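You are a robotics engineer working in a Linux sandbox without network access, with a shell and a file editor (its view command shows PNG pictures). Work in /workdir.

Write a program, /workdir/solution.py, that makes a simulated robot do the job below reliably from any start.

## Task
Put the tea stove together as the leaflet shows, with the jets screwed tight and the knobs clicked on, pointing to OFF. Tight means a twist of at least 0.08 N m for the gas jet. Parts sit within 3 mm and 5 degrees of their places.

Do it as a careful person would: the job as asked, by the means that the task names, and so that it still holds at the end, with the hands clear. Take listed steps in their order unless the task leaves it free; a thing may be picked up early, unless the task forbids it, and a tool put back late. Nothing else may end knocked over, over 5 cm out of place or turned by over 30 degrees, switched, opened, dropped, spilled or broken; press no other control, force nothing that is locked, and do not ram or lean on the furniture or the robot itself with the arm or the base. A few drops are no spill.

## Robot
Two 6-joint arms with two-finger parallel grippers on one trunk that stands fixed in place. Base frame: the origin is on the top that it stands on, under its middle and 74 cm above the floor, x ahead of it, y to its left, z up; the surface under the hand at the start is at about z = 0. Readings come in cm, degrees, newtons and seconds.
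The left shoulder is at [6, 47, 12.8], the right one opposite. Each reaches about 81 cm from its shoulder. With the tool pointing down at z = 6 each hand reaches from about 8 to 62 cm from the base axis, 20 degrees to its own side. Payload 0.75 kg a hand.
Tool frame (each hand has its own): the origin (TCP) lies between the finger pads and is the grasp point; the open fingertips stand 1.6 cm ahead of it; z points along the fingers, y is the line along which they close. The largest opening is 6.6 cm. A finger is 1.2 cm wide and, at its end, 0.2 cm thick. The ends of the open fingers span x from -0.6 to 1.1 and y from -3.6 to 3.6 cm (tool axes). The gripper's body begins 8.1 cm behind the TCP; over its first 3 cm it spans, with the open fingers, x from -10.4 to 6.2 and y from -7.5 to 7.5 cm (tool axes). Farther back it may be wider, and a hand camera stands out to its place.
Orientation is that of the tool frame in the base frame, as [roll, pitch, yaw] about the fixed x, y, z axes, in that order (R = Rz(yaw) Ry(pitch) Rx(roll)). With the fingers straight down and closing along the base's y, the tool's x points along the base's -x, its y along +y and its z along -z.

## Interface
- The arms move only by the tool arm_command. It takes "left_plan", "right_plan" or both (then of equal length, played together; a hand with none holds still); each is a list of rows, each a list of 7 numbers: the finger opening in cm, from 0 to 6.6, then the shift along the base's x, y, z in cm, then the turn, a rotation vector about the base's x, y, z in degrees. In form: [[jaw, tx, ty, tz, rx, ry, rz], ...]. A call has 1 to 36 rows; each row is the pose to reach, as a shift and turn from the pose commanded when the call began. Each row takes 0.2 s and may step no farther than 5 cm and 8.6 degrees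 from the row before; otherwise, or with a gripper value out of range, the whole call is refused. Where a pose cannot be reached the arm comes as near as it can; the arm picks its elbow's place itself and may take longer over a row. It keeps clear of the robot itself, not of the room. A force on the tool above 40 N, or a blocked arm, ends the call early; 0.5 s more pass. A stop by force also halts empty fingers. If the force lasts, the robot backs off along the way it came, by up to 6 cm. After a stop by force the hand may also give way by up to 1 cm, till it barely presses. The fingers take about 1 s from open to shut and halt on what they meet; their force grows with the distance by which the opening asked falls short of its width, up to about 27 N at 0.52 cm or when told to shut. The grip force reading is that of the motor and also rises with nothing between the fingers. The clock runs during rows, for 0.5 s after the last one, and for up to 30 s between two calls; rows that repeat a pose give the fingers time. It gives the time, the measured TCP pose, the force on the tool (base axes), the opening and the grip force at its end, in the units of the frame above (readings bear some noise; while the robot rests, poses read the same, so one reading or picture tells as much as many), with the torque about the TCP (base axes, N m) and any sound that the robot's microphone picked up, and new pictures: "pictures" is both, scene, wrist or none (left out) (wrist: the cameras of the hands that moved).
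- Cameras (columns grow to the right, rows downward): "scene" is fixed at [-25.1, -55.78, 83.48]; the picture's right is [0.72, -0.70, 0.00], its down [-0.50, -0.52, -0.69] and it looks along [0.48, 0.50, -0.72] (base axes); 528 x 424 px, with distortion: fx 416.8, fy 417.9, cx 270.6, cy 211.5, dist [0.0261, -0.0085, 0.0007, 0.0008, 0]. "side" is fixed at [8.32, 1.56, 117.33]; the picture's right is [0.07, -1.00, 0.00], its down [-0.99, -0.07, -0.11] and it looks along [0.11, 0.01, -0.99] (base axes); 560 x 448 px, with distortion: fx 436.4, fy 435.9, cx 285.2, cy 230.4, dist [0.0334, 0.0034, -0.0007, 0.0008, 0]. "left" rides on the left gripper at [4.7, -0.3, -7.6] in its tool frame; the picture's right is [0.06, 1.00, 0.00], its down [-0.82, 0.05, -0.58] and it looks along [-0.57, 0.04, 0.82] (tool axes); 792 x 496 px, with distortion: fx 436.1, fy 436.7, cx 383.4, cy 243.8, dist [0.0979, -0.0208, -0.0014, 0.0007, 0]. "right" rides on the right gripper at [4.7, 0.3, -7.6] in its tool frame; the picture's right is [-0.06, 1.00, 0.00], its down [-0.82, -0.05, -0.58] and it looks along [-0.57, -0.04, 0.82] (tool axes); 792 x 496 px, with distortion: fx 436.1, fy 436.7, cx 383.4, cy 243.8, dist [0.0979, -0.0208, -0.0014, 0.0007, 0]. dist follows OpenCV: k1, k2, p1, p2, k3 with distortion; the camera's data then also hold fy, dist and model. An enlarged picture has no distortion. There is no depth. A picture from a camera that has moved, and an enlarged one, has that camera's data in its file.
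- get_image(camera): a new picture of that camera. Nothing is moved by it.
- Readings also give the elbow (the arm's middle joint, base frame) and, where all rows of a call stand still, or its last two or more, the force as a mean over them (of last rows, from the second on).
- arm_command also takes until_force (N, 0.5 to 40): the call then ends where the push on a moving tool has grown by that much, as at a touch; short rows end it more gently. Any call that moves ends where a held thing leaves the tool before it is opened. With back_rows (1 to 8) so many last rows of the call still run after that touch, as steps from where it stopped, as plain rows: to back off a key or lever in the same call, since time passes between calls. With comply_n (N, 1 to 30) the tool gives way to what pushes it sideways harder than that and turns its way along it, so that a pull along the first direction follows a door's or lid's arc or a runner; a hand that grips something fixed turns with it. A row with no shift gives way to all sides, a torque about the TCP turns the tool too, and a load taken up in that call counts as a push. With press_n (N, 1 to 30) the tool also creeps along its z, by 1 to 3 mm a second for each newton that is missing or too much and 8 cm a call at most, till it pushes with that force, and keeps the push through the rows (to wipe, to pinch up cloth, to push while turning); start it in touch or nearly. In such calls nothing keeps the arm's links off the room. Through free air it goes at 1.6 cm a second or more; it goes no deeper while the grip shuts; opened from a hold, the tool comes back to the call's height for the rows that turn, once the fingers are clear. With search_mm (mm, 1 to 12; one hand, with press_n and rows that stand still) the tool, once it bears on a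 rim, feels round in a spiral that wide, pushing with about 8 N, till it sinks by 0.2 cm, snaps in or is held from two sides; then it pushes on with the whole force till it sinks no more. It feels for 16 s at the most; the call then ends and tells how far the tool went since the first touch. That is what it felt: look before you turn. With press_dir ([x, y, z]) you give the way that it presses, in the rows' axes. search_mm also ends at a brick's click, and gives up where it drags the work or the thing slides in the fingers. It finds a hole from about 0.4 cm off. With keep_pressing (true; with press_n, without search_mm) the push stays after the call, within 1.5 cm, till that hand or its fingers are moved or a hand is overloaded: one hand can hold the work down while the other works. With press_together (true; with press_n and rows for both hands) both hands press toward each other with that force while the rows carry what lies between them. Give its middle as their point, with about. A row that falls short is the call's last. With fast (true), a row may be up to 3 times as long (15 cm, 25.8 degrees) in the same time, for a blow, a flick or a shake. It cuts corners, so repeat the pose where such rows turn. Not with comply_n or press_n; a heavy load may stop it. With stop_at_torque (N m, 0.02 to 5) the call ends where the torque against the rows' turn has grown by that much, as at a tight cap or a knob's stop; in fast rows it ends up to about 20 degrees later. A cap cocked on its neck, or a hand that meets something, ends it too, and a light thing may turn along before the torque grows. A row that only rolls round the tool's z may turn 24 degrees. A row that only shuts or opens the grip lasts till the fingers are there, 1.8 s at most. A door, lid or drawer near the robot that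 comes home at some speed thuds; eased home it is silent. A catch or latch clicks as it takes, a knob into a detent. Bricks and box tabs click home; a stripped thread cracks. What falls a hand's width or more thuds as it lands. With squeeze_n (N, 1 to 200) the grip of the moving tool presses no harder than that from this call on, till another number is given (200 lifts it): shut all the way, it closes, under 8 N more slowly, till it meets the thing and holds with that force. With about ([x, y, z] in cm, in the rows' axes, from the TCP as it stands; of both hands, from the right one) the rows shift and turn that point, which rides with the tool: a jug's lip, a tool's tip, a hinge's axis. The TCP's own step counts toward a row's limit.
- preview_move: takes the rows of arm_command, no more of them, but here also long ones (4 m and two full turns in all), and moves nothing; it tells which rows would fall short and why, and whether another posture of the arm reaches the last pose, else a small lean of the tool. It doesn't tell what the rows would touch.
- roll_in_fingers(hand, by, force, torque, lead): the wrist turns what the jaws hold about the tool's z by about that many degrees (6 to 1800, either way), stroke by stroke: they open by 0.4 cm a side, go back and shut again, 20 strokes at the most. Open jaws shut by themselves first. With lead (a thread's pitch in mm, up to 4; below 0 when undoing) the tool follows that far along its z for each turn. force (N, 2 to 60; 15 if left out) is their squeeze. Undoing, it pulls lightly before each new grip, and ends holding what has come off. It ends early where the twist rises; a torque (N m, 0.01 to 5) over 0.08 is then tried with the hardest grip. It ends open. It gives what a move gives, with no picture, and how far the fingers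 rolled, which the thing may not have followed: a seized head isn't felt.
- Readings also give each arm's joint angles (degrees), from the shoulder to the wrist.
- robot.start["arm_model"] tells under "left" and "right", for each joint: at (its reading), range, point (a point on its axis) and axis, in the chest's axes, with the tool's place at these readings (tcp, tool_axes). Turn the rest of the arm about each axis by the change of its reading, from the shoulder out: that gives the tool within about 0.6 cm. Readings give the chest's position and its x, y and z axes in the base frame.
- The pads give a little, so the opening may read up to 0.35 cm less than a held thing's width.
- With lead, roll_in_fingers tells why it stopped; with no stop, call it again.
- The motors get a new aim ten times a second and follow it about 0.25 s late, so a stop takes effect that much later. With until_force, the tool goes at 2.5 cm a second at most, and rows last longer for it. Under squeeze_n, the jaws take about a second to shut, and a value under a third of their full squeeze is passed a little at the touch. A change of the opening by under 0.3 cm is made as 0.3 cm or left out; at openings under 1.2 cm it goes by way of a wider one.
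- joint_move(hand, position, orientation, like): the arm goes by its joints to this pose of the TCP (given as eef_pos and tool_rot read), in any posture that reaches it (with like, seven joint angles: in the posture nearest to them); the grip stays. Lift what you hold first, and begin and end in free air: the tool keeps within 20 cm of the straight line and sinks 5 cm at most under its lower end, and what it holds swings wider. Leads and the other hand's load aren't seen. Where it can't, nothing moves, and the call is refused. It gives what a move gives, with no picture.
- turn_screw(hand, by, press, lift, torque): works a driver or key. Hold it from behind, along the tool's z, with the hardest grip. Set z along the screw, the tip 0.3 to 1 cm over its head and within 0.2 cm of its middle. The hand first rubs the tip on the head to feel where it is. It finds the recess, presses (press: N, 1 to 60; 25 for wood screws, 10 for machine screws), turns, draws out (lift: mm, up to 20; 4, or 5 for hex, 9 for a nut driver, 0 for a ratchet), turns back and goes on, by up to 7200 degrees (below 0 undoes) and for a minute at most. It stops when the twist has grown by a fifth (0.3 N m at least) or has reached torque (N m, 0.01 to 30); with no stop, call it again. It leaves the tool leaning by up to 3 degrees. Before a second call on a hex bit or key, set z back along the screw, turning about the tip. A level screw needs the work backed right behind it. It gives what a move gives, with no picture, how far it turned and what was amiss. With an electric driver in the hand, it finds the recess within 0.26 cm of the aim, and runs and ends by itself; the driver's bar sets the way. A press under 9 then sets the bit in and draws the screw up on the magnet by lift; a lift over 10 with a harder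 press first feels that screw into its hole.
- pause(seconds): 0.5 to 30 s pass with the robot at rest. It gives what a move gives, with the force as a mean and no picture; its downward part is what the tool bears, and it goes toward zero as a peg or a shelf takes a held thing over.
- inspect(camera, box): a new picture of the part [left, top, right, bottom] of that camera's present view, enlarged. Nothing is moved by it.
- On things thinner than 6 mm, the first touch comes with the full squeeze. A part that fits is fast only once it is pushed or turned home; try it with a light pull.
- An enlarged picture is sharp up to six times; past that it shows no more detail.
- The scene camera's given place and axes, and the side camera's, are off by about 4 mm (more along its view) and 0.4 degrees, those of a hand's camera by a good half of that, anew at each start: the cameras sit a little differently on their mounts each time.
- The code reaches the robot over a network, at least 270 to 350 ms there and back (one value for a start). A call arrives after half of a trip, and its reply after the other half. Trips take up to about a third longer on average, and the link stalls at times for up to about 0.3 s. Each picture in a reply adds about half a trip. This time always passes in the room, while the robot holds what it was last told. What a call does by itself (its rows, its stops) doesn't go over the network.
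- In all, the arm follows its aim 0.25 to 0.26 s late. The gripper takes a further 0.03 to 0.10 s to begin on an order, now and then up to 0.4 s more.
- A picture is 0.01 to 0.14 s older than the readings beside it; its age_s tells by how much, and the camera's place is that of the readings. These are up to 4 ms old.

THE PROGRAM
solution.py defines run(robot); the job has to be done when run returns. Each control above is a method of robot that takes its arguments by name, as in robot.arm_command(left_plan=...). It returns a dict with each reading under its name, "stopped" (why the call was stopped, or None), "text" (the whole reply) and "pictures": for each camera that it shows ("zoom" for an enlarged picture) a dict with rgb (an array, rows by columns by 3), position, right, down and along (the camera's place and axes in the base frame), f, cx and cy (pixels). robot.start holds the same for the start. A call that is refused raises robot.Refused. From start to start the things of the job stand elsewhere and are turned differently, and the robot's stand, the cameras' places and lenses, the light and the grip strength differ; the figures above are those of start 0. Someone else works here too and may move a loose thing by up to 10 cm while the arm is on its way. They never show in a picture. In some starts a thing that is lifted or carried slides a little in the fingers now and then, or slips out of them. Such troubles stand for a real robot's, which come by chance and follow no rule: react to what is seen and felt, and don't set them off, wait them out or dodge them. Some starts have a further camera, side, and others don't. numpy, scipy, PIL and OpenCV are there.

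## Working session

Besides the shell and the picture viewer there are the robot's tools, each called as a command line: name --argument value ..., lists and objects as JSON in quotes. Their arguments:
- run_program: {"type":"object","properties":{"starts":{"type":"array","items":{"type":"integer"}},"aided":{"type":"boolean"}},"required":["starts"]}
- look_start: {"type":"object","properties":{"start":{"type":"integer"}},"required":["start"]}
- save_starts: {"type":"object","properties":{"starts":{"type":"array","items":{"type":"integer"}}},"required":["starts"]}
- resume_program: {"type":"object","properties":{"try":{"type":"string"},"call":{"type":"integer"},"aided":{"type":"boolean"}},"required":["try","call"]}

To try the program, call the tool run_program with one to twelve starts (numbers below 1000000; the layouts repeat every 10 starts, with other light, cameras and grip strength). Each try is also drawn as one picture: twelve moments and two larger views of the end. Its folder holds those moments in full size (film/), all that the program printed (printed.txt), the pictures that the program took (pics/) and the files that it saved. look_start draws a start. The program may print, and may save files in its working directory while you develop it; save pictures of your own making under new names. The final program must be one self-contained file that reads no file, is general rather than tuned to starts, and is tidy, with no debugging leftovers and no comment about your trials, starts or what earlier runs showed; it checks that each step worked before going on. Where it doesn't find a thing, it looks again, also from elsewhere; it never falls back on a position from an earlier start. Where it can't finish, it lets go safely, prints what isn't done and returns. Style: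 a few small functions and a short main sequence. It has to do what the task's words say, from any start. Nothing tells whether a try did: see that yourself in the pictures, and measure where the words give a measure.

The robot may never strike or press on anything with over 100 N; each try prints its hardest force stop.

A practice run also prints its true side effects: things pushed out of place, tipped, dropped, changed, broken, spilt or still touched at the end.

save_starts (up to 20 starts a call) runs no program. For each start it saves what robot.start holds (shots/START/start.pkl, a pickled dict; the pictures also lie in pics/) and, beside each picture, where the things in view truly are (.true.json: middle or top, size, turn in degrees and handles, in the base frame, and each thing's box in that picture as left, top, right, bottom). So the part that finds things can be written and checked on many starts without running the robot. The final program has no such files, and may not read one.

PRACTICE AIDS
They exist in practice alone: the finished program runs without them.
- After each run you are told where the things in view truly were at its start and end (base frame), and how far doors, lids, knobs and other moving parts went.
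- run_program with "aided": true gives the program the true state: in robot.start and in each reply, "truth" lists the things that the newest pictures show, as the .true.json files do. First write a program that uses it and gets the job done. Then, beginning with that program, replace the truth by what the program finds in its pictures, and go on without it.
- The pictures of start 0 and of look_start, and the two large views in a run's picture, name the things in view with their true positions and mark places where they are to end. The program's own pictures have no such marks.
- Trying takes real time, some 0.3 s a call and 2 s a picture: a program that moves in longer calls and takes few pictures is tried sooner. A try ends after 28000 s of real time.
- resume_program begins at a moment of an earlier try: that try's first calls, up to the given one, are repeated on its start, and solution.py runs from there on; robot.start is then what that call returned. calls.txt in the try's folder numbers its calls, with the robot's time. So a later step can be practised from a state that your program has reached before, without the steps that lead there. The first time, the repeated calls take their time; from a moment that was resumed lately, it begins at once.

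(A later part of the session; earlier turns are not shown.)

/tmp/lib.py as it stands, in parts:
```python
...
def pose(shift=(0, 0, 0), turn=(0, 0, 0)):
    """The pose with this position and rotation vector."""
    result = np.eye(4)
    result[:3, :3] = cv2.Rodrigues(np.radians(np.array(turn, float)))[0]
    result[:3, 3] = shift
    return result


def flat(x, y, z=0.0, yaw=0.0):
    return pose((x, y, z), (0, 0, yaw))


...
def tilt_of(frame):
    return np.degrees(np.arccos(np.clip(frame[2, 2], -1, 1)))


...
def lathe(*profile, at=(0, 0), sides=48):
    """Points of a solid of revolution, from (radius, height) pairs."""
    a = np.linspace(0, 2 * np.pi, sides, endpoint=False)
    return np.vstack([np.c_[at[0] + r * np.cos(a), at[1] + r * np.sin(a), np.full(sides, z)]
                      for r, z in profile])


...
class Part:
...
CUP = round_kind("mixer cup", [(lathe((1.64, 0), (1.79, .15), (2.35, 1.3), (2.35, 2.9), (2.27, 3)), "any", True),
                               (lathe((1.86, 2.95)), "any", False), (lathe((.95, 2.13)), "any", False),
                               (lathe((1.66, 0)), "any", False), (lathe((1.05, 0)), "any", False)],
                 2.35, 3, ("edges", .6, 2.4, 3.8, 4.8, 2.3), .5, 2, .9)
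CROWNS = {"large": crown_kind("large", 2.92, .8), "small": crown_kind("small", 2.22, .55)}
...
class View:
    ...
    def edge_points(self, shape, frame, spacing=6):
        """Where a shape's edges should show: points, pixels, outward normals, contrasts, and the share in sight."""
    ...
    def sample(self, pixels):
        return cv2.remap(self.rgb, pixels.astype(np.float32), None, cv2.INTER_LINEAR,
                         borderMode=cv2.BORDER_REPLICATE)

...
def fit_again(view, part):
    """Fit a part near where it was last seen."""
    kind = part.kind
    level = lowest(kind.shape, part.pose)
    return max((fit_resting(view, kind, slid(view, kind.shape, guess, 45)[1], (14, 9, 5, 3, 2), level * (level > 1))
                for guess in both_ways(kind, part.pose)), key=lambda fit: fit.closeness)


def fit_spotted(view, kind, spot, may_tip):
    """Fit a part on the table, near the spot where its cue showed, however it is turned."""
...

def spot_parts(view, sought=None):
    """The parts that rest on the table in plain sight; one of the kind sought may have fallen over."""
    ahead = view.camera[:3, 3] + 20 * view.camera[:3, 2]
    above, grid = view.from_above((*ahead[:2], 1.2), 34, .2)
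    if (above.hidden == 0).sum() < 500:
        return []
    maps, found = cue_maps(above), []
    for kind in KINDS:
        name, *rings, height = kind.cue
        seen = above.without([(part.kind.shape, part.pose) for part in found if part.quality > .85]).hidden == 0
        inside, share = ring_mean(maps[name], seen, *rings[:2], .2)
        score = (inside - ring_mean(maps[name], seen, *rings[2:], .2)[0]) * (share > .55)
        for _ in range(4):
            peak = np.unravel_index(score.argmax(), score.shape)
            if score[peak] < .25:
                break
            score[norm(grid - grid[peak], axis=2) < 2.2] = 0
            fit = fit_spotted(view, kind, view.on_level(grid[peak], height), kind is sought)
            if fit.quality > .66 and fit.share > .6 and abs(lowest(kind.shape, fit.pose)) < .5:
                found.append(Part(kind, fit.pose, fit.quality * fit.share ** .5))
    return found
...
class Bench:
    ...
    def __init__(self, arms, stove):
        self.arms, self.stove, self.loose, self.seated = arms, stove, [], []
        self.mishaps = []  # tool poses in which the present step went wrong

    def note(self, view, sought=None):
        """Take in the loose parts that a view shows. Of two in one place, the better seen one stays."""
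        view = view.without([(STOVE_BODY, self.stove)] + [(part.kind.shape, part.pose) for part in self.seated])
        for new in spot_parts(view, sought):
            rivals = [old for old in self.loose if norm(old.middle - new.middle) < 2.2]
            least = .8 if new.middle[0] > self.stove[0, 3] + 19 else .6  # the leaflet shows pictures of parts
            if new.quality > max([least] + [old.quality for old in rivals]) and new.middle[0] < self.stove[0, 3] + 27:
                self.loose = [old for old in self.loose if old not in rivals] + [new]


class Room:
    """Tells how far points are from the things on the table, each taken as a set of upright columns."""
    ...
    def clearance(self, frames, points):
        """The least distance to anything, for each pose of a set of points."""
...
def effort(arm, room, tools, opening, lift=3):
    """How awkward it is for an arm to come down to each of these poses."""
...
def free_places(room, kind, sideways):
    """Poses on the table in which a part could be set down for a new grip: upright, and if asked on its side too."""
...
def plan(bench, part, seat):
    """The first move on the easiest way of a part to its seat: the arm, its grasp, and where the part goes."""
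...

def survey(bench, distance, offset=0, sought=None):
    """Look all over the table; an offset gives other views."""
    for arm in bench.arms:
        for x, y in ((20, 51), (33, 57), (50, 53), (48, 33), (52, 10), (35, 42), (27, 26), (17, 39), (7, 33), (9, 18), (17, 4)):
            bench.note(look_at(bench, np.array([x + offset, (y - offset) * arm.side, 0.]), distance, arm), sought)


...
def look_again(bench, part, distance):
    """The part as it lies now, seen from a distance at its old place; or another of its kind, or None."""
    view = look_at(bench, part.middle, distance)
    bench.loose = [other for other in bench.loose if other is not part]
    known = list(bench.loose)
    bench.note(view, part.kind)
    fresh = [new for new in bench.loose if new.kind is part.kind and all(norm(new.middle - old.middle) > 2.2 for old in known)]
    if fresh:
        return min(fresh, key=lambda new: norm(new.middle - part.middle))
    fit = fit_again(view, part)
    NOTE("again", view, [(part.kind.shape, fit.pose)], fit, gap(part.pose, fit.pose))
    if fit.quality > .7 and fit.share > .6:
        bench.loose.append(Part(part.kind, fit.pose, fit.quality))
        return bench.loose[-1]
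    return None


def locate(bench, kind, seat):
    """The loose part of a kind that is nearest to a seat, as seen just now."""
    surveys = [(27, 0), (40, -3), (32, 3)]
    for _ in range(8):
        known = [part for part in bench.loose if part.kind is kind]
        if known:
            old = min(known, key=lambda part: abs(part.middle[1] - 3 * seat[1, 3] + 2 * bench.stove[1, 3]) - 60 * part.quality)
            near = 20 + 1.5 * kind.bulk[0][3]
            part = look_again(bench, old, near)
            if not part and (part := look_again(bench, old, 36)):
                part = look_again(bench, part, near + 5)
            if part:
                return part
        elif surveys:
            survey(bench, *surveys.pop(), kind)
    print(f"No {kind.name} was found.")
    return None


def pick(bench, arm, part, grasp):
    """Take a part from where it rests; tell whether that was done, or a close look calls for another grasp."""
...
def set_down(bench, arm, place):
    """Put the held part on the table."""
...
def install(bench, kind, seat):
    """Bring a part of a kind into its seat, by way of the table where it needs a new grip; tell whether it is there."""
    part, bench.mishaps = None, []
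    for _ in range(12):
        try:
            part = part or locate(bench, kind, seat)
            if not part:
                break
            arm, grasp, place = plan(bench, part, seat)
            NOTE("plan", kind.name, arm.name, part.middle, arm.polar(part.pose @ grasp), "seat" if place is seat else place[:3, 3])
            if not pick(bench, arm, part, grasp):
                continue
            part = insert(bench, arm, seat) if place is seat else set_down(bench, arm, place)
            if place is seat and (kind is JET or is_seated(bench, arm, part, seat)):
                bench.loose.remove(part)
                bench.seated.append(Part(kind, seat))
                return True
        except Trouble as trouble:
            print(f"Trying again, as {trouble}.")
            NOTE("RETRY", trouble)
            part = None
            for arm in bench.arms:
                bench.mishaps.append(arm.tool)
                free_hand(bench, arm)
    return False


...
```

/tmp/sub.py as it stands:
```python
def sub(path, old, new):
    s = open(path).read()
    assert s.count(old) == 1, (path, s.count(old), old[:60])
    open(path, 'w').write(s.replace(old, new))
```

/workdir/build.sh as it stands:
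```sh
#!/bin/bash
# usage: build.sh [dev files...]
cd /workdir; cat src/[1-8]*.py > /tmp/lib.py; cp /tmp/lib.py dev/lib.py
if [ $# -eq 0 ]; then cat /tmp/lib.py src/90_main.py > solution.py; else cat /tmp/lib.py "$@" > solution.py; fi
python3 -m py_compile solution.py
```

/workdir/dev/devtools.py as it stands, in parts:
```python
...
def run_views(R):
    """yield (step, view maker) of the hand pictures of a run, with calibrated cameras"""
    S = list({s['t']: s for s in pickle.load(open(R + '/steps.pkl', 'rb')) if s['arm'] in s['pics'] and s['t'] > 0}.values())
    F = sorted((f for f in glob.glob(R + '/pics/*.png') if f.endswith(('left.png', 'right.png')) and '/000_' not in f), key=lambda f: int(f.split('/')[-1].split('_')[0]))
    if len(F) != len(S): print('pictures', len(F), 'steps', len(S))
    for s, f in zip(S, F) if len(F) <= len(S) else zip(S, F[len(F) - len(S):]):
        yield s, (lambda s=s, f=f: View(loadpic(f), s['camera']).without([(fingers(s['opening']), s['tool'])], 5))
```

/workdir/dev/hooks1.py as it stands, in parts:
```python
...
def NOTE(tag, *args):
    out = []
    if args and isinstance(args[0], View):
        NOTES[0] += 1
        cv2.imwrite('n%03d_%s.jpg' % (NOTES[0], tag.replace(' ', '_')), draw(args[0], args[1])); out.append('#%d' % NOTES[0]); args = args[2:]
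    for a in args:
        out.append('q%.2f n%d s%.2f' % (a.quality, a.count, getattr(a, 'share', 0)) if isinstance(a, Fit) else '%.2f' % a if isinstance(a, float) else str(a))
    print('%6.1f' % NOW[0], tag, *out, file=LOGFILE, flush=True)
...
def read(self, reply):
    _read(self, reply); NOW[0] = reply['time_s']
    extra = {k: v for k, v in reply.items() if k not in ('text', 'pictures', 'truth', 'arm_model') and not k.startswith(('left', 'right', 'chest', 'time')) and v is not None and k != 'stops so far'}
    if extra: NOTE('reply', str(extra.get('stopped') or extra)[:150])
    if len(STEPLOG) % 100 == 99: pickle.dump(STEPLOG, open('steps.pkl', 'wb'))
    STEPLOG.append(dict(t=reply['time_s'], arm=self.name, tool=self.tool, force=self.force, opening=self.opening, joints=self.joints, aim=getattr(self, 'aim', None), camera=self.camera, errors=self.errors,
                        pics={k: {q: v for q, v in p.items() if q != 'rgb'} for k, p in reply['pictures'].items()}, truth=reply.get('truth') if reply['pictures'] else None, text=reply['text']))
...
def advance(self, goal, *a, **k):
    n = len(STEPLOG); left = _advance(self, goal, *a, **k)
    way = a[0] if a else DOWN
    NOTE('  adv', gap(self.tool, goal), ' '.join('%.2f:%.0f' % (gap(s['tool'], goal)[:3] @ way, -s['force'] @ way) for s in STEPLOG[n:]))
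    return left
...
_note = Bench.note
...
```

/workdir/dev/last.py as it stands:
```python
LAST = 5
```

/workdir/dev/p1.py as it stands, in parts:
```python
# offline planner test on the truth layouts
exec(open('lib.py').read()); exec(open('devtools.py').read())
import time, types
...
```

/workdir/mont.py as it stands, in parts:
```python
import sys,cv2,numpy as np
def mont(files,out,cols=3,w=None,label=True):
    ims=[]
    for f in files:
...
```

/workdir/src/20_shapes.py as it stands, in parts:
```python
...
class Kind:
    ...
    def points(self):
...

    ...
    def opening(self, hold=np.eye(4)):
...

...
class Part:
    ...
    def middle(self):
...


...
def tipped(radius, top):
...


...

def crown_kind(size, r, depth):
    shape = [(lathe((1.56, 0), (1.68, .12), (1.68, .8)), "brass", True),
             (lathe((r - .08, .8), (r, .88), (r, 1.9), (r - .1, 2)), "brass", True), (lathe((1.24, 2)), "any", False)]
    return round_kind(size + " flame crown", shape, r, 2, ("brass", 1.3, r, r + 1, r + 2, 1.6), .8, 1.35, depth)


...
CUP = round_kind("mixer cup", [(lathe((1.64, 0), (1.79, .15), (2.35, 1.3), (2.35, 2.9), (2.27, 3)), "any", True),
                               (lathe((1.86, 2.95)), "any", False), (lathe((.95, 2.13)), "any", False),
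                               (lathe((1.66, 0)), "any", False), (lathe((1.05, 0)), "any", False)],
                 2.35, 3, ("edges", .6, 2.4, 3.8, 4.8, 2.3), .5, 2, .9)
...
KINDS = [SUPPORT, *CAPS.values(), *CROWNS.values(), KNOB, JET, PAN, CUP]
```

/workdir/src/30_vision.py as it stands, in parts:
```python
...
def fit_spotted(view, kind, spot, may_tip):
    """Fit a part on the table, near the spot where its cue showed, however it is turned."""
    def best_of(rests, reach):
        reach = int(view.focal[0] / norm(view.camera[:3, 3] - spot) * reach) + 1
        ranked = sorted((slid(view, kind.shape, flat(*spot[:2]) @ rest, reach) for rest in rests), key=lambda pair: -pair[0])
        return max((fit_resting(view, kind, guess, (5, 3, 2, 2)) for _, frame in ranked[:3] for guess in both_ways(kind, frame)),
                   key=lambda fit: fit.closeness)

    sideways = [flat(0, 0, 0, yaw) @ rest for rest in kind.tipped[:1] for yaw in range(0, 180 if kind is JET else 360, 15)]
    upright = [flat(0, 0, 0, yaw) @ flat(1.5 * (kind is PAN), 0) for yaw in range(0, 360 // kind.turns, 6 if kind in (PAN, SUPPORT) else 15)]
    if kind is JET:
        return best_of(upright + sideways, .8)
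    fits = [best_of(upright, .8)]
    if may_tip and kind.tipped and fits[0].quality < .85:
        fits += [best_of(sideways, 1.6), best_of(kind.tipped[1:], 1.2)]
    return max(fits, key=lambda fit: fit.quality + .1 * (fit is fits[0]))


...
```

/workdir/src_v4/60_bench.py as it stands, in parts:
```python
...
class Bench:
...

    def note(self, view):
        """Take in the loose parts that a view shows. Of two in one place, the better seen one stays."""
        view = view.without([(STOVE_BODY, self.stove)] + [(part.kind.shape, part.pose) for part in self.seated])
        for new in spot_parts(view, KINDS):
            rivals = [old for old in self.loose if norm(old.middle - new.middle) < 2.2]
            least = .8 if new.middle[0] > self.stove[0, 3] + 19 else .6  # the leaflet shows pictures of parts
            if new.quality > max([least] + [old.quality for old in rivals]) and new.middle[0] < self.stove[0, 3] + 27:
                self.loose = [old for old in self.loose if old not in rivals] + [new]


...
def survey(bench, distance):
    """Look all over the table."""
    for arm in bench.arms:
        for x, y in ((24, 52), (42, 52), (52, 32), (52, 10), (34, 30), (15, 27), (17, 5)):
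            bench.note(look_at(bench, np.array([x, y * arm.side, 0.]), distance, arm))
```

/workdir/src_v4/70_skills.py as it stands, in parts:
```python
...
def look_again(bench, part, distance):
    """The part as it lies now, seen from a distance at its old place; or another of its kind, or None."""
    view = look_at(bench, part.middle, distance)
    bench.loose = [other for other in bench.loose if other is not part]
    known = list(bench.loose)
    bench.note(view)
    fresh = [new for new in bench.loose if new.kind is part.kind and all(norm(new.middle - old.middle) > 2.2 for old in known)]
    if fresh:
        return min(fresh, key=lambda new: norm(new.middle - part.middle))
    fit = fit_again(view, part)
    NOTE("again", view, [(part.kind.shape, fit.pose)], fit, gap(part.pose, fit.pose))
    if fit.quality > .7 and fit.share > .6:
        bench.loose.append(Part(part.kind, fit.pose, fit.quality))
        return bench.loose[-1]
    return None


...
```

```bash
cd /workdir; grep -v " stove " runs/036_start34/notes.txt | cut -c1-170 | head -50
```

```text
 802.0 STATE 3
 816.7 seen #1 1.3s mixer cup 37.8,-46.5,1.4 t0 q0.93
 816.7 plan mixer cup right [ 37.8  -46.52   1.35] [ 0.84 32.11  2.63 -2.85 -0.01  0.08 -0.  ] seat
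 824.0 pick #2 q0.94 n209 s1.00 [-0.03 -0.    0.16  0.13  0.07  0.86]
 832.7   adv [ 0.05 -0.03  0.08 -0.23 -0.26 -0.15] 1.83:4 1.42:4 1.01:4 0.71:4 0.44:4 0.22:5 -0.08:1
 834.6 gripped 4.52 [-0.12 -0.01  0.09 -0.21  0.14 -0.15]
 838.9 reply stopped in row 5 (right hand): the held thing left the tool; the commanded pose is now the measured one
 838.9 RETRY the right arm stopped: stopped in row 5 (right hand): the held thing left the tool; the commanded pose is now the measured one
 851.0 seen #3 1.2s mixer cup 37.5,-49.4,1.5 t0 q0.89; mixer cup 35.6,-32.7,2.4 t90 q0.67
 851.0 plan mixer cup right [ 37.53 -49.38   1.51] [ -4.53  31.9    2.79 -24.64  -0.    -0.01   0.  ] seat
 862.4 pick #4 q0.89 n204 s1.00 [-0.05  0.06 -0.01  0.14  0.07 -1.04]
 872.2   adv [ 0.09  0.03  0.02 -0.35 -0.34  0.29] 1.84:4 1.39:5 1.00:5 0.70:4 0.47:4 0.30:5 0.16:5 -0.02:4
 874.1 gripped 4.49 [-0.01  0.03  0.04 -0.28 -0.03  0.28]
 878.5 reply stopped in row 6 (right hand): the held thing left the tool; the commanded pose is now the measured one
 878.5 RETRY the right arm stopped: stopped in row 6 (right hand): the held thing left the tool; the commanded pose is now the measured one
 891.0 seen #5 1.4s mixer cup 36.1,-50.9,1.5 t0 q0.89; mixer cup 35.6,-32.6,2.4 t90 q0.71
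 891.0 plan mixer cup right [ 36.08 -50.95   1.48] [-7.16 30.6   2.76 33.11 -0.01 -0.01  0.  ] seat
 899.2 pick #6 q0.87 n204 s1.00 [-0.    0.03  0.02  0.11  0.01 -1.64]
 909.0   adv [-0.09  0.04 -0.01  0.35  0.25  0.01] 1.80:5 1.37:4 1.01:4 0.71:5 0.42:5 0.24:5 0.06:4 0.01:3
 910.9 gripped 4.49 [-0.03  0.01  0.07  0.53  0.33  0.01]
 925.1 held #7 q0.95 n205 s0.79 [ 0.04 -0.05 -0.01  0.28  0.03 -1.01]
 927.8 held #9 q0.96 n205 s0.79 [-0.   -0.    0.    0.02 -0.02 -1.96]
 934.5   adv [ 0.07  0.03  0.   -0.41  0.18  0.58] 0.97:5 0.47:4 0.32:3 0.28:1 -0.00:0
 934.5 lowered [ 0.07  0.03 -0.1  -0.41  0.18  0.58]
 943.3 check #12 q0.94 n132 s1.00 [-0.03 -0.02  0.02 -0.31 -0.57 28.73]
 943.3 STATE 4
 950.1 seen #13 0.9s large flame crown 18.0,-31.1,0.9 t0 q0.94
 950.1 plan large flame crown right [ 17.95 -31.07   0.91] [ 52.81  20.01   2.3  130.47  -0.02 -23.92   0.  ] seat
 964.8 pick #14 q0.61 n130 s0.73 [-0.03 -0.03 -0.04  0.02  0.22  4.55]
 974.9   adv [-0.01 -0.09  0.02 -0.62  0.4  -0.1 ] 1.85:5 1.40:6 1.07:5 0.74:5 0.42:5 0.17:4 0.08:5 -0.02:3
 976.6 gripped 5.75 [ 0.09 -0.03  0.1  -0.52  0.31 -0.04]
 991.1 held #15 q0.79 n151 s0.83 [-0.04 -0.06 -0.03 -0.08  0.2   0.06]
1000.6 held #17 q0.72 n151 s0.83 [-0.    0.01 -0.01 -0.19 -0.06 -0.16]
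1010.8   adv [-0.06  0.05  0.17 -0.45 -0.44  0.14] 1.44:-3 1.42:3 0.56:0 0.07:-0 -0.17:-2
1010.8 lowered [-0.06  0.05  0.07 -0.45 -0.44  0.14]
1020.3 check #20 q0.74 n94 s1.00 [   0.03   -0.11   -0.15   -0.25   -0.19 -107.6 ]
1020.3 STATE 5
```

```bash
cd /workdir; cat > /tmp/e3.py <<'E'
exec(open('/tmp/sub.py').read())
V='src/30_vision.py'
sub(V,'''    return max(fits, key=lambda fit: fit.quality + .1 * (fit is fits[0]))
''','''    return max(fits, key=lambda fit: max(fit.quality + .1, .78) if fit is fits[0] else fit.quality)
''')
E
python3 /tmp/e3.py; cat > dev/flip.py <<'E'

def turn_to(bench, part, rest):
    kind, room = part.kind, Room(bench, part)
    spots = [p for p in free_places(room, kind, False) if room.clearance(p[None], kind.points[::5])[0] > 4]
    places = np.array([p @ flat(0, 0, 0, yaw) @ rest for p in spots for yaw in range(0, 360, 45)])
    holds = kind.spins @ np.array(kind.carrying)[:, None]; best = (np.inf,)
    for arm in bench.arms:
        for hold in holds:
            a = effort(arm, room, part.pose @ hold, kind.opening(hold[0]))
            if not np.isfinite(a.min()): continue
            b = effort(arm, room, places[:, None] @ hold, kind.opening(hold[0])).min(axis=1) + .03 * norm(places[:, :3, 3] - part.middle, axis=1)
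            if a.min() + b.min() < best[0]: best = (a.min() + b.min(), arm, hold[a.argmin()], places[b.argmin()])
    _, arm, grasp, place = best
    NOTE('flip', kind.name, arm.name, best[0], place[:3, 3])
    pick(bench, arm, part, grasp)
    return set_down(bench, arm, place)
_install = install
def install(bench, kind, seat):
    if kind.name in FLIP:
        FLIP.remove(kind.name)
        part = locate(bench, kind, seat)
        part = turn_to(bench, part, kind.tipped[0])
        part = turn_to(bench, part, kind.tipped[1])
        part.pose = flat(*part.pose[:2, 3])
        NOTE('FLIPPED')
    return _install(bench, kind, seat)
E
echo "LAST = 8; FLIP = ['mixer cup', 'large flame crown', 'small flame crown', 'large burner cap', 'small burner cap']" > dev/last.py; ./build.sh dev/hooks1.py dev/flip.py dev/last.py; ./states.sh 035_start37 | head -9
```

```text
state 0 t=253.2 call 113
state 1 t=528.1 call 282
state 2 t=796.3 call 438
state 3 t=896.3 call 503
state 4 t=997.5 call 566
state 5 t=1084.8 call 617
state 6 t=1214.1 call 704
state 7 t=1408.3 call 810
state 8 t=1476.8 call 858
```

resume_program --try "035_start37" --call 503

```text
start 37: the program crashed; ended at 971 s after 42 calls; force stops 0; side effects: none; picture: runs/037_start37/film.png
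truly, at the start (base frame, cm): pan support middle [47.6, 25.6, 3.3], turned -11.0 degrees; mixer cup middle [26.2, 26.4, 1.5], turned -167.0 degrees; large flame crown middle [21.1, -57.0, 1.0], turned 108.0 degrees; large burner cap middle [32.3, 44.9, 0.9], turned 23.0 degrees; pan support middle [50.8, -39.6, 3.3], turned 56.0 degrees; mixer cup middle [13.7, -29.7, 1.5], turned 126.0 degrees; small flame crown middle [23.3, 34.8, 1.0], turned 72.0 degrees; small burner cap middle [34.3, -40.3, 0.9], turned 27.0 degrees; spill pan middle [20.4, -8.0, 1.3], turned -77.0 degrees; gas jet middle [25.6, 13.2, 0.8], turned -162.0 degrees; gas knob middle [22.8, 6.9, 1.3], turned -43.0 degrees; gas jet middle [16.2, 1.8, 0.8], turned 134.0 degrees; gas knob middle [23.1, -30.8, 1.3], turned 93.0 degrees
truly, at the end (base frame, cm): pan support middle [47.6, 25.6, 3.3], turned -11.0 degrees; mixer cup middle [41.9, 3.5, 7.0], turned -161.0 degrees; large flame crown middle [21.1, -57.0, 1.0], turned 108.0 degrees; large burner cap middle [32.3, 44.9, 0.9], turned 23.0 degrees; pan support middle [50.8, -39.6, 3.3], turned 56.0 degrees; mixer cup middle [13.1, -27.4, 2.4], turned 45.0 degrees; small flame crown middle [23.3, 34.8, 1.0], turned 72.0 degrees; small burner cap middle [34.3, -40.3, 0.9], turned 27.0 degrees; spill pan middle [20.4, -8.0, 1.3], turned -77.0 degrees; gas jet middle [41.9, 3.5, 6.7], turned 43.0 degrees; gas knob middle [22.8, 6.9, 1.3], turned -43.0 degrees; gas jet middle [41.9, -13.5, 6.7], turned 112.0 degrees; gas knob middle [23.1, -30.8, 1.3], turned 93.0 degrees
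state (1, 0.0, '/workdir/runs/035_start37/state_896.3.pkl')
real 68s, cpu 3s, sim 971s, calls 44
Traceback (most recent call last):
  File "solution.py", line 1356, in run
    if not install(bench, kind, seat):
           ~~~~~~~^^^^^^^^^^^^^^^^^^^
  File "solution.py", line 1387, in install
    part = turn_to(bench, part, kind.tipped[1])
  File "solution.py", line 1377, in turn_to
    _, arm, grasp, place = best
    ^^^^^^^^^^^^^^^^^^^^
ValueError: not enough values to unpack (expected 4, got 1)
```

```bash
cd /workdir; grep -v " stove " runs/037_start37/notes.txt | cut -c1-170 | head -30; cd runs/037_start37; python3 ../../mont.py /tmp/a.png 3 480 n00[2-9]*.jpg
```

```text
 896.3 STATE 3
 917.1 seen #1 1.1s mixer cup 13.8,-30.2,1.4 t0 q0.93
 917.1 flip mixer cup right 7.39 [ 14.06 -29.06   2.35]
 925.5 pick #2 q0.86 n191 s1.00 [ 0.04 -0.03  0.08  0.02 -0.11 -1.67]
 934.7   adv [-0.03  0.03  0.03 -0.27 -0.1   0.61] 1.87:4 1.38:3 1.01:3 0.69:4 0.43:5 0.31:5 0.14:5 -0.03:3
 936.5 gripped 4.60 [-0.08  0.03  0.08 -0.38 -0.06  0.54]
 956.2 held #3 q0.83 n211 s0.81 [ 0.08 -0.05 -0.12 -0.09 -0.31 -0.43]
 966.5   adv [-0.01  0.02 -0.04 -0.04  0.23 -0.14] 1.15:4 0.86:3 0.67:4 0.51:3 0.29:3 0.23:4 0.06:4 0.04:10 0.04:3
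 966.5 set down 0.04
```

View /tmp/a.png

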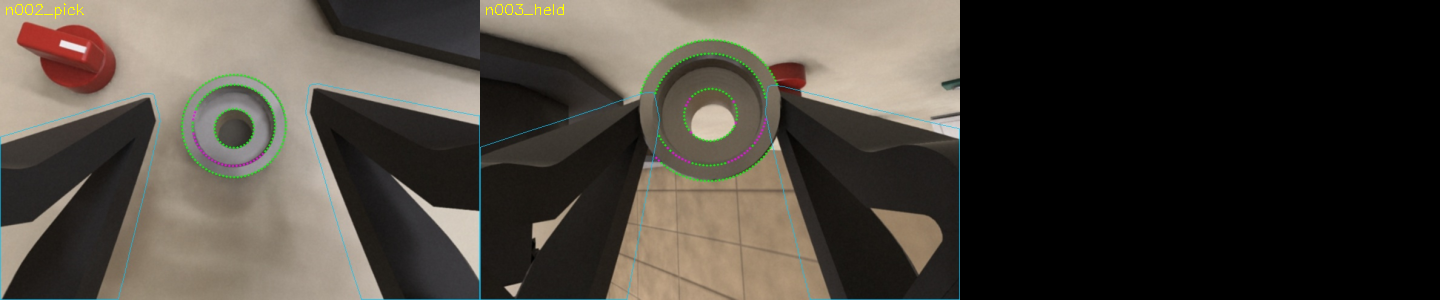

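```bash
cd /workdir; cat > dev/flip.py <<'E'

def flip(bench, part):
    global free_places
    kind = part.kind; room = Room(bench, part)
    spots = [p for p in free_places(room, kind, False) if room.clearance(p[None], kind.points[::5])[0] > 4]
    side = np.sign(part.middle[1])
    goal = min(spots, key=lambda p: norm(p[:2, 3] - (33, 40 * side))) @ kind.tipped[1]
    keep = kind.seating, kind.carrying, free_places
    kind.seating, kind.carrying = kind.carrying[-2:], kind.carrying[:-2] + kind.seating
    free_places = lambda room, kind, sideways: keep[2](room, kind, True)
    for _ in range(4):
        arm, grasp, place = plan(bench, part, goal)
        NOTE('flip', kind.name, arm.name, place[:3, 3], tilt_of(place))
        pick(bench, arm, part, grasp)
        part = set_down(bench, arm, place)
        if place is goal: break
    kind.seating, kind.carrying, free_places = keep
    part.pose = flat(*part.pose[:2, 3])
_install = install
def install(bench, kind, seat):
    if kind.name in FLIP:
        FLIP.remove(kind.name)
        try:
            flip(bench, locate(bench, kind, seat)); NOTE('FLIPPED')
        except Trouble as e:
            NOTE('FLIP FAILED', e); raise
    return _install(bench, kind, seat)
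E
./build.sh dev/hooks1.py dev/flip.py dev/last.py
```

```text
(no output)
```

resume_program --try "035_start37" --call 503

```text
start 37: the program ran to its end; ended at 1611 s after 434 calls; force stops 0; side effects: none; picture: runs/038_start37/film.png
truly, at the start (base frame, cm): pan support middle [47.6, 25.6, 3.3], turned -11.0 degrees; mixer cup middle [26.2, 26.4, 1.5], turned -167.0 degrees; large flame crown middle [21.1, -57.0, 1.0], turned 108.0 degrees; large burner cap middle [32.3, 44.9, 0.9], turned 23.0 degrees; pan support middle [50.8, -39.6, 3.3], turned 56.0 degrees; mixer cup middle [13.7, -29.7, 1.5], turned 126.0 degrees; small flame crown middle [23.3, 34.8, 1.0], turned 72.0 degrees; small burner cap middle [34.3, -40.3, 0.9], turned 27.0 degrees; spill pan middle [20.4, -8.0, 1.3], turned -77.0 degrees; gas jet middle [25.6, 13.2, 0.8], turned -162.0 degrees; gas knob middle [22.8, 6.9, 1.3], turned -43.0 degrees; gas jet middle [16.2, 1.8, 0.8], turned 134.0 degrees; gas knob middle [23.1, -30.8, 1.3], turned 93.0 degrees
truly, at the end (base frame, cm): 
state (0, 0.0, '/workdir/runs/037_start37/state_896.3.pkl')
Trying again, as the mixer cup is not where it was.
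TROUBLE the left arm stopped: stopped in row 1 (left hand): the held thing left the tool; the commanded pose is now the measured one
real 570s, cpu 23s, sim 1611s, calls 436
```

```bash
cd /workdir; grep -v -E " (stove|  adv) " runs/038_start37/notes.txt | cut -c1-150 | head -90
```

```text
 896.3 STATE 3
 917.1 seen #1 1.0s mixer cup 13.8,-30.2,1.4 t0 q0.95
 917.1 flip mixer cup right [ 14.5  -20.     2.35] 90.00
 925.4 pick #2 q0.86 n191 s1.00 [ 0.06 -0.04  0.1   0.06 -0.12  0.18]
 936.5 gripped 4.60 [-0.04  0.08  0.09 -0.16  0.01 -0.16]
 953.2 held #3 q0.91 n211 s0.80 [ 0.14 -0.02 -0.08 -0.22  2.84  0.58]
 966.6 set down 0.03
 970.6 flip mixer cup right [ 25. -40.   3.] 180.00
 989.6 pick #4 q0.89 n130 s0.51 [-0.   -0.28  0.01  0.03 -0.12  0.07]
1000.9 gripped 4.58 [ 0.06  0.05  0.07 -0.48 -0.28 -0.  ]
1023.1 held #5 q0.67 n228 s0.86 [ 0.08  0.04 -0.04 -0.16  0.47 -0.1 ]
1032.6 set down 0.10
1037.1 FLIPPED
1045.8 seen #6 1.9s 
1045.8 again #7 q0.69 n102 s1.00 [ -0.04  -0.02  -0.35  -0.01  -0.13 -11.43]
1053.3 seen #8 2.0s pan support 51.0,-40.0,3.3 t1 q0.97; gas knob 23.2,-31.3,1.3 t0 q0.97; gas jet 23.2,-59.0,0.8 t90 q0.69; mixer cup 25.2,-40.0,1.3 
1060.6 seen #9 1.7s mixer cup 25.3,-40.0,1.6 t180 q0.98
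1060.6 plan mixer cup right [ 25.3  -39.97   1.63] [ 17.72  21.28   1.93 -46.82  -0.05  41.97  -0.02] [ 14.5  -20.     2.35]
1070.4 pick #10 q0.77 n189 s1.00 [ 0.01  0.03 -0.08  0.11  0.31 -0.58]
1080.4 gripped 4.55 [-0.3   0.02  0.03 -0.32  0.05  0.16]
1103.0 held #11 q0.56 n210 s0.91 [  0.26   0.17   1.09  -0.03 -22.6    2.18]
1115.4 set down -0.16
1119.4 plan mixer cup right [ 12.92 -19.95   2.19] [ 77.72  27.66   3.07 -77.29  -0.33 -47.88   0.14] [ 13. -20.   0.]
1136.1 pick #12 q0.15 n178 s0.80 [ 1.18 -0.28  0.25 -0.01 -0.04 -0.64]
1136.1 RETRY the mixer cup is not where it was
1151.5 seen #13 1.6s mixer cup 19.7,-21.3,1.6 t0 q0.65
1151.5 plan mixer cup right [ 19.75 -21.28   1.58] [61.87 29.45  2.86 -0.8   0.04 -0.03 -0.  ] seat
1159.1 pick #14 q0.82 n200 s1.00 [-0.   -0.01 -0.02  0.02  0.03 -0.47]
1169.9 gripped 4.60 [-0.01  0.09  0.12  0.1   0.2  -0.28]
1180.7 held #15 q0.95 n205 s0.81 [ 0.07 -0.06 -0.04  0.07  0.11  0.59]
1184.3 held #17 q0.91 n205 s0.81 [-0.   -0.   -0.    0.01 -0.04  0.47]
1191.5 lowered [-0.06 -0.05 -0.06 -0.58  0.25  0.04]
1200.4 check #20 q0.98 n128 s1.00 [  0.07   0.07   0.04  -0.04  -0.24 -15.65]
1200.4 STATE 4
1211.0 seen #21 1.0s large flame crown 21.3,-57.5,0.9 t0 q0.86
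1211.0 flip large flame crown right [ 29.   -43.     2.92] 90.00
1219.2 pick #22 q0.83 n151 s1.00 [-0.01  0.01  0.11  0.13 -0.12 -0.69]
1229.0 gripped 5.67 [ 0.23 -0.07  0.01  0.2  -0.18 -0.19]
1245.8 held #23 q0.72 n163 s0.82 [-0.01  0.   -0.01 -0.85 -3.35 -2.83]
1257.4 set down -0.12
1261.8 flip large flame crown right [ 25. -40.   2.] 180.00
1279.5 pick #24 q0.76 n84 s0.56 [-1.18 -0.27  0.06  0.    0.01 -2.54]
1293.3 gripped 5.56 [0.09 0.15 0.13 0.18 0.03 0.32]
1306.5 held #25 q0.97 n101 s0.77 [-0.15 -0.04  0.25  0.85  0.43  2.98]
1317.7 set down 0.01
1322.2 FLIPPED
1329.1 seen #26 1.4s large flame crown 25.0,-40.0,1.0 t180 q1.00
1329.1 plan large flame crown right [ 25.   -39.98   1.  ] [ 17.86  20.96   1.7  -49.08  -0.02  41.99  -0.01] [ 14.   -20.     2.92]
1338.0 pick #27 q1.00 n100 s1.00 [-0.01 -0.01 -0.05 -0.15  0.33 -1.36]
1348.8 gripped 5.64 [-0.02 -0.01 -0.02  0.14  0.02 -0.02]
1371.4 held #28 q0.89 n103 s0.78 [ 0.    0.01  0.02 -0.02 -0.53 -0.13]
1383.6 set down -0.19
1387.6 plan large flame crown right [ 12.97 -19.89   2.74] [ 78.23  27.68   3.39 101.37   0.57  41.37   0.22] [13. 20.  0.]
1398.2 pick #29 q0.96 n111 s1.00 [ 0.16 -0.02  0.1  -0.   -0.3   0.23]
1409.0 gripped 5.62 [-0.01  0.05  0.05 -0.22  0.4  -0.  ]
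1432.4 held #30 q0.87 n125 s0.82 [-0.05  0.04  0.11 -0.04 -0.7   0.32]
1450.0 set down -0.02
1454.0 plan large flame crown left [13.07 20.19  1.  ] [-75.27  27.86   2.33  -0.44  -0.23 -11.     0.02] seat
1477.7 pick #31 q0.75 n146 s0.91 [-0.1  -0.45 -0.02 -0.43  0.22  3.78]
1488.5 gripped 5.75 [-0.09 -0.    0.02  0.54  0.05  0.38]
1497.9 held #32 q0.71 n164 s0.84 [-0.09  0.13  0.06 -0.14 -1.29 -0.87]
1501.5 held #34 q0.74 n163 s0.83 [-0.02  0.    0.03 -0.19 -0.44 -0.87]
1508.7 lowered [-0.01 -0.01 -0.12  0.04  0.03  0.04]
1517.9 check #37 q0.81 n93 s1.00 [ 0.05 -0.05 -0.27 -0.67 -0.14 89.95]
1517.9 STATE 5
1525.2 seen #38 1.3s small flame crown 23.1,34.3,1.2 t0 q0.84
1525.2 flip small flame crown left [29.71 28.71  2.22] 90.00
1533.5 pick #39 q0.67 n126 s1.00 [ 0.07 -0.05 -0.07  0.05  0.02 -0.17]
1544.5 gripped 4.42 [ 0.03 -0.02  0.01  0.    0.25  0.32]
1559.9 held #40 q0.71 n139 s0.84 [-0.06  0.03  0.11 -0.42 -6.91  0.92]
1571.4 set down 0.07
1575.0 flip small flame crown left [33. 40.  2.] 180.00
1590.5 pick #41 q0.79 n64 s0.45 [-0.57  0.44  0.01  0.02  0.    0.78]
1602.6 gripped 4.29 [-0.32 -0.06  0.    0.48  0.57 -0.04]
1611.0 reply stopped in row 1 (left hand): the held thing left the tool; the commanded pose is now the measured one
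1611.0 FLIP FAILED the left arm stopped: stopped in row 1 (left hand): the held thing left the tool; the commanded pose is now the measured one
1611.0 TROUBLE the left arm stopped: stopped in row 1 (left hand): the held thing left the tool; the commanded pose is now the measured one
```

```bash
cd /workdir/runs/038_start37; python3 ../../mont.py /tmp/a.png 4 400 n004*.jpg n005*.jpg n006*.jpg n009*.jpg n010*.jpg n011*.jpg n012*.jpg n026*.jpg n027*.jpg n028*.jpg n029*.jpg n041*.jpg
```

```text
(no output)
```

View /tmp/a.png

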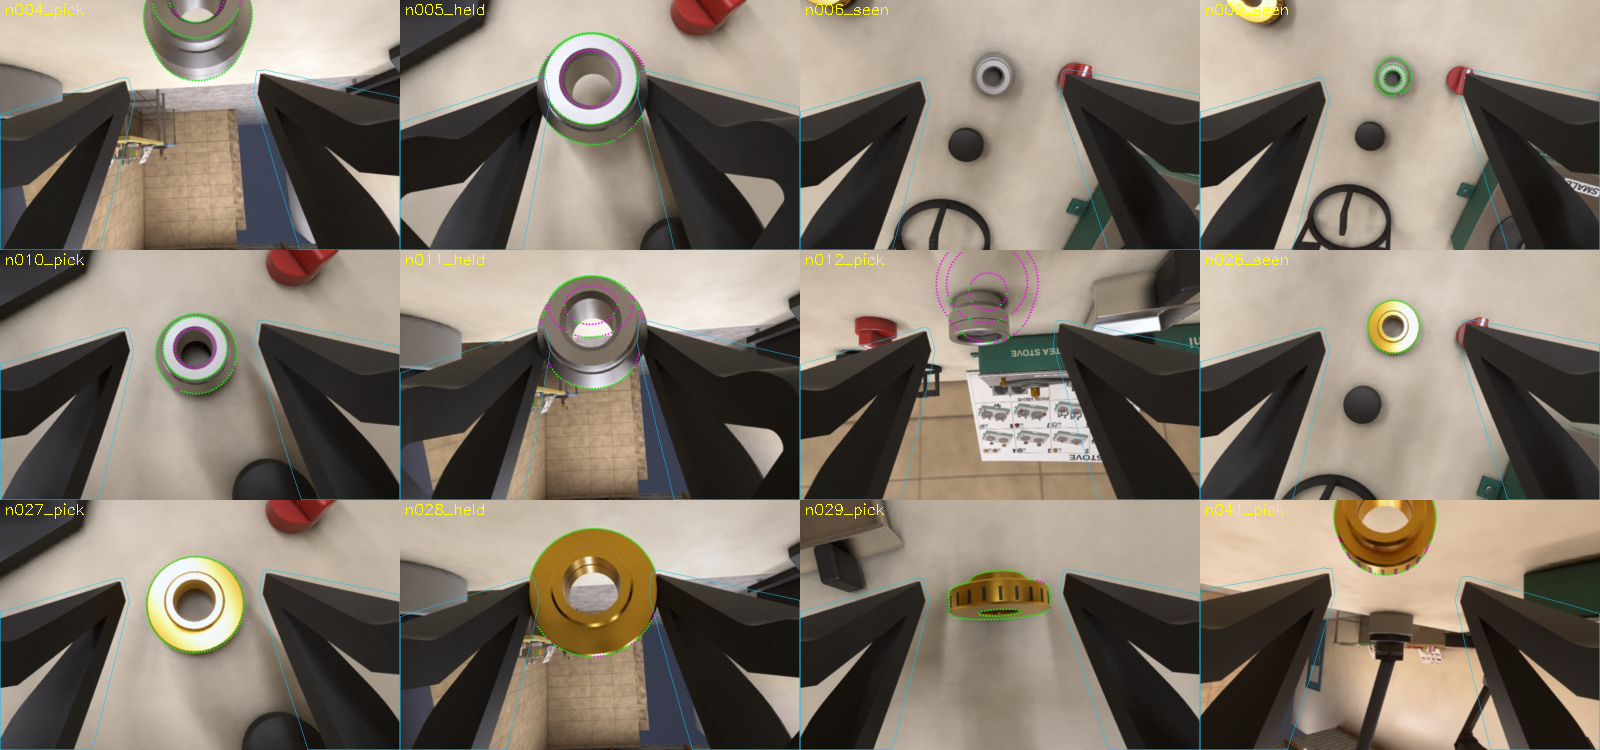

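```bash
cd /workdir/dev; cat > f1.py <<'E'
exec(open('lib.py').read()); exec(open('devtools.py').read())
for s,mk in run_views('../runs/038_start37'):
    for t,kind,xy in ((1070.4,CUP,(25.3,-40)),(1338.0,CROWNS['large'],(25,-40)),(1329.1,CROWNS['large'],(25,-40))):
        if abs(s['t']-t)<.06:
            v=mk(); f=fit_again(v,Part(kind,flat(*xy)@kind.tipped[1]))
            print(kind.name,f.quality)
            for z in (0,.8):
              out=[]
              for r in np.arange(.9,2.0,.04):
                rim,px,n,c,_=v.edge_points([(lathe((r,0)),'any',False)],f.pose@pose((0,0,z)))
                d=norm(v.sample((px+n)[None])[0]-v.sample((px-n)[None])[0],axis=1)
                out.append('%.2f:%.0f'%(r,np.median(d)))
              print(z,*out)
E
python3 f1.py
```

```text
mixer cup 0.7655806675159111
0 0.90:21 0.94:17 0.98:5 1.02:2 1.06:2 1.10:52 1.14:151 1.18:64 1.22:3 1.26:1 1.30:1 1.34:1 1.38:1 1.42:1 1.46:2 1.50:2 1.54:1 1.58:1 1.62:15 1.66:108 1.70:98 1.74:13 1.78:15 1.82:17 1.86:21 1.90:14 1.94:4 1.98:3
0.8 0.90:3 0.94:3 0.98:5 1.02:9 1.06:22 1.10:20 1.14:11 1.18:3 1.22:3 1.26:2 1.30:3 1.34:3 1.38:3 1.42:2 1.46:2 1.50:1 1.54:1 1.58:2 1.62:3 1.66:3 1.70:3 1.74:10 1.78:14 1.82:15 1.86:21 1.90:29 1.94:16 1.98:3
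large flame crown 1.0
0 0.90:8 0.94:7 0.98:7 1.02:9 1.06:18 1.10:44 1.14:109 1.18:134 1.22:109 1.26:83 1.30:29 1.34:6 1.38:9 1.42:11 1.46:18 1.50:65 1.54:104 1.58:83 1.62:91 1.66:79 1.70:93 1.74:69 1.78:54 1.82:21 1.86:5 1.90:5 1.94:3 1.98:3
0.8 0.90:7 0.94:7 0.98:9 1.02:24 1.06:33 1.10:34 1.14:72 1.18:71 1.22:56 1.26:62 1.30:78 1.34:34 1.38:21 1.42:36 1.46:21 1.50:22 1.54:50 1.58:37 1.62:62 1.66:90 1.70:101 1.74:83 1.78:51 1.82:30 1.86:26 1.90:16 1.94:11 1.98:5
large flame crown 1.0
0 0.90:6 0.94:6 0.98:7 1.02:7 1.06:7 1.10:8 1.14:30 1.18:138 1.22:164 1.26:38 1.30:3 1.34:2 1.38:2 1.42:2 1.46:3 1.50:7 1.54:44 1.58:157 1.62:131 1.66:64 1.70:120 1.74:61 1.78:7 1.82:7 1.86:8 1.90:7 1.94:6 1.98:5
0.8 0.90:6 0.94:8 0.98:7 1.02:7 1.06:8 1.10:12 1.14:20 1.18:13 1.22:17 1.26:9 1.30:7 1.34:6 1.38:5 1.42:5 1.46:15 1.50:18 1.54:13 1.58:7 1.62:11 1.66:31 1.70:87 1.74:88 1.78:46 1.82:48 1.86:44 1.90:25 1.94:12 1.98:8
```

```bash
cd /workdir; cat > /tmp/e4.py <<'E'
exec(open('/tmp/sub.py').read())
S='src/20_shapes.py'; V='src/30_vision.py'; B='src/60_bench.py'; K='src/70_skills.py'
sub(S,'''def crown_kind(size, r, depth):''','''def rings(*profile):
    return [(lathe(ring), "any", False) for ring in profile]


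def crown_kind(size, r, depth):''')
sub(S,''', "brass", True), (lathe((1.24, 2)), "any", False)]''',''', "brass", True), *rings((1.24, 2), (1.18, 0), (1.58, 0))]''')
sub(S,'''(lathe((1.86, 2.95)), "any", False), (lathe((.95, 2.13)), "any", False),
                               (lathe((1.66, 0)), "any", False), (lathe((1.05, 0)), "any", False)],''','''*rings((1.86, 2.95), (.95, 2.13), (1.68, 0), (1.14, 0))],''')
sub(V,'''def spot_parts(view, sought=None):
    """The parts that rest on the table in plain sight; one of the kind sought may have fallen over."""''','''def spot_parts(view, upset):
    """The parts that rest on the table in plain sight; one of the upset kind may have fallen over."""''')
sub(V,'kind is sought','kind is upset')
sub(B,'def note(self, view, sought=None):','def note(self, view):')
sub(B,'spot_parts(view, sought)','spot_parts(view, self.upset)')
sub(B,'''        self.mishaps = []  # tool poses in which the present step went wrong
''','''        self.mishaps, self.upset = [], None  # the tool poses in which the present step went wrong, and its kind of part
''')
sub(B,'def survey(bench, distance, offset=0, sought=None):','def survey(bench, distance, offset=0):')
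sub(B,', distance, arm), sought)',', distance, arm))')
sub(K,'bench.note(view, part.kind)','bench.note(view)')
sub(K,'*surveys.pop(), kind)','*surveys.pop())')
sub(K,'part, bench.mishaps = None, []','part, bench.mishaps, bench.upset = None, [], None')
sub(K,'''            part = None
            for arm''','''            part, bench.upset = None, kind
            for arm''')
sub('dev/hooks1.py','''def note(self, view, sought=None):
    before = list(self.loose); t = time.process_time(); _note(self, view, sought)''','''def note(self, view):
    before = list(self.loose); t = time.process_time(); _note(self, view)''')
sub('dev/flip.py',"    return _install(bench, kind, seat)","    return _install(bench, kind, seat)\n_locate = locate\ndef locate(bench, kind, seat):\n    bench.upset = kind; return _locate(bench, kind, seat)")
E
python3 /tmp/e4.py; echo "LAST = 8; FLIP = ['large burner cap', 'small burner cap']" > dev/last.py; ./build.sh dev/hooks1.py dev/flip.py dev/last.py
cd dev; cat > f2.py <<'E'
# false tipped detections on pictures of upright parts
exec(open('lib.py').read()); exec(open('devtools.py').read())
import re
from multiprocessing import Pool
K={k.name:k for k in KINDS}
def work(R):
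    out=[]; L=open(R+'/notes.txt').read().split('\n'); T={}
    for l in L:
        if ' seen #' in l:
            T[float(l.split()[0])]=re.findall(r'(mixer cup|\w+ flame crown|\w+ burner cap) ([-\d.]+),([-\d.]+),',l)
    for s,mk in run_views(R):
        for t,items in T.items():
            if abs(s['t']-t)<.06 and items:
                v=mk()
                for n,x,y in items:
                    f=fit_spotted(v,K[n],np.array([float(x),float(y),1]),True); g=fit_spotted(v,K[n],np.array([float(x),float(y),1]),False)
                    out.append((R[-2:],t,n,round(tilt_of(f.pose)),round(f.quality,2),round(g.quality,2)))
    return out
if __name__=='__main__':
    o=sum(Pool(2).map(work,sorted(glob.glob('../runs/035_*'))),[])
    print(len(o),'poor upright',sum(x[5]<.85 for x in o)); [print(x) for x in o if x[3]>30]
E
time python3 f2.py
```

```text
143 poor upright 21
('34', 859.7, 'mixer cup', 180, 0.89, 0.77)
('34', 866.7, 'mixer cup', 180, 0.95, 0.79)
('34', 894.8, 'mixer cup', 180, 0.92, 0.64)
('34', 902.6, 'mixer cup', 180, 0.95, 0.77)
('34', 1025.2, 'mixer cup', 180, 0.88, 0.72)
real	0m4.893s
user	0m8.258s
sys	0m0.244s
```

resume_program --try "035_start37" --call 704

```text
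start 37: the program ran to its end; ended at 1559 s after 203 calls; force stops 0; side effects: none; picture: runs/039_start37/film.png
truly, at the start (base frame, cm): pan support middle [47.6, 25.6, 3.3], turned -11.0 degrees; mixer cup middle [26.2, 26.4, 1.5], turned -167.0 degrees; large flame crown middle [21.1, -57.0, 1.0], turned 108.0 degrees; large burner cap middle [32.3, 44.9, 0.9], turned 23.0 degrees; pan support middle [50.8, -39.6, 3.3], turned 56.0 degrees; mixer cup middle [13.7, -29.7, 1.5], turned 126.0 degrees; small flame crown middle [23.3, 34.8, 1.0], turned 72.0 degrees; small burner cap middle [34.3, -40.3, 0.9], turned 27.0 degrees; spill pan middle [20.4, -8.0, 1.3], turned -77.0 degrees; gas jet middle [25.6, 13.2, 0.8], turned -162.0 degrees; gas knob middle [22.8, 6.9, 1.3], turned -43.0 degrees; gas jet middle [16.2, 1.8, 0.8], turned 134.0 degrees; gas knob middle [23.1, -30.8, 1.3], turned 93.0 degrees
truly, at the end (base frame, cm): pan support middle [47.6, 25.6, 3.3], turned -11.0 degrees; mixer cup middle [41.9, 3.5, 7.0], turned -161.0 degrees; large flame crown middle [41.9, 3.5, 8.7], turned -22.0 degrees; large burner cap middle [41.8, 3.5, 9.9], turned 32.0 degrees; pan support middle [50.8, -39.6, 3.3], turned 56.0 degrees; mixer cup middle [41.9, -13.5, 7.0], turned -104.0 degrees; small flame crown middle [41.9, -13.5, 8.7], turned -24.0 degrees; small burner cap middle [33.5, -40.4, 0.9], turned 29.0 degrees; spill pan middle [20.4, -8.0, 1.3], turned -77.0 degrees; gas knob middle [22.8, 6.9, 1.3], turned -43.0 degrees; gas jet middle [41.9, -13.5, 6.7], turned 112.0 degrees; gas knob middle [23.1, -30.8, 1.3], turned 93.0 degrees
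state (1, 0.5, '/workdir/runs/035_start37/state_1214.1.pkl')
TROUBLE the right arm stopped: stopped in row 1 (right hand): the held thing left the tool; the commanded pose is now the measured one
real 276s, cpu 40s, sim 1558s, calls 205
```

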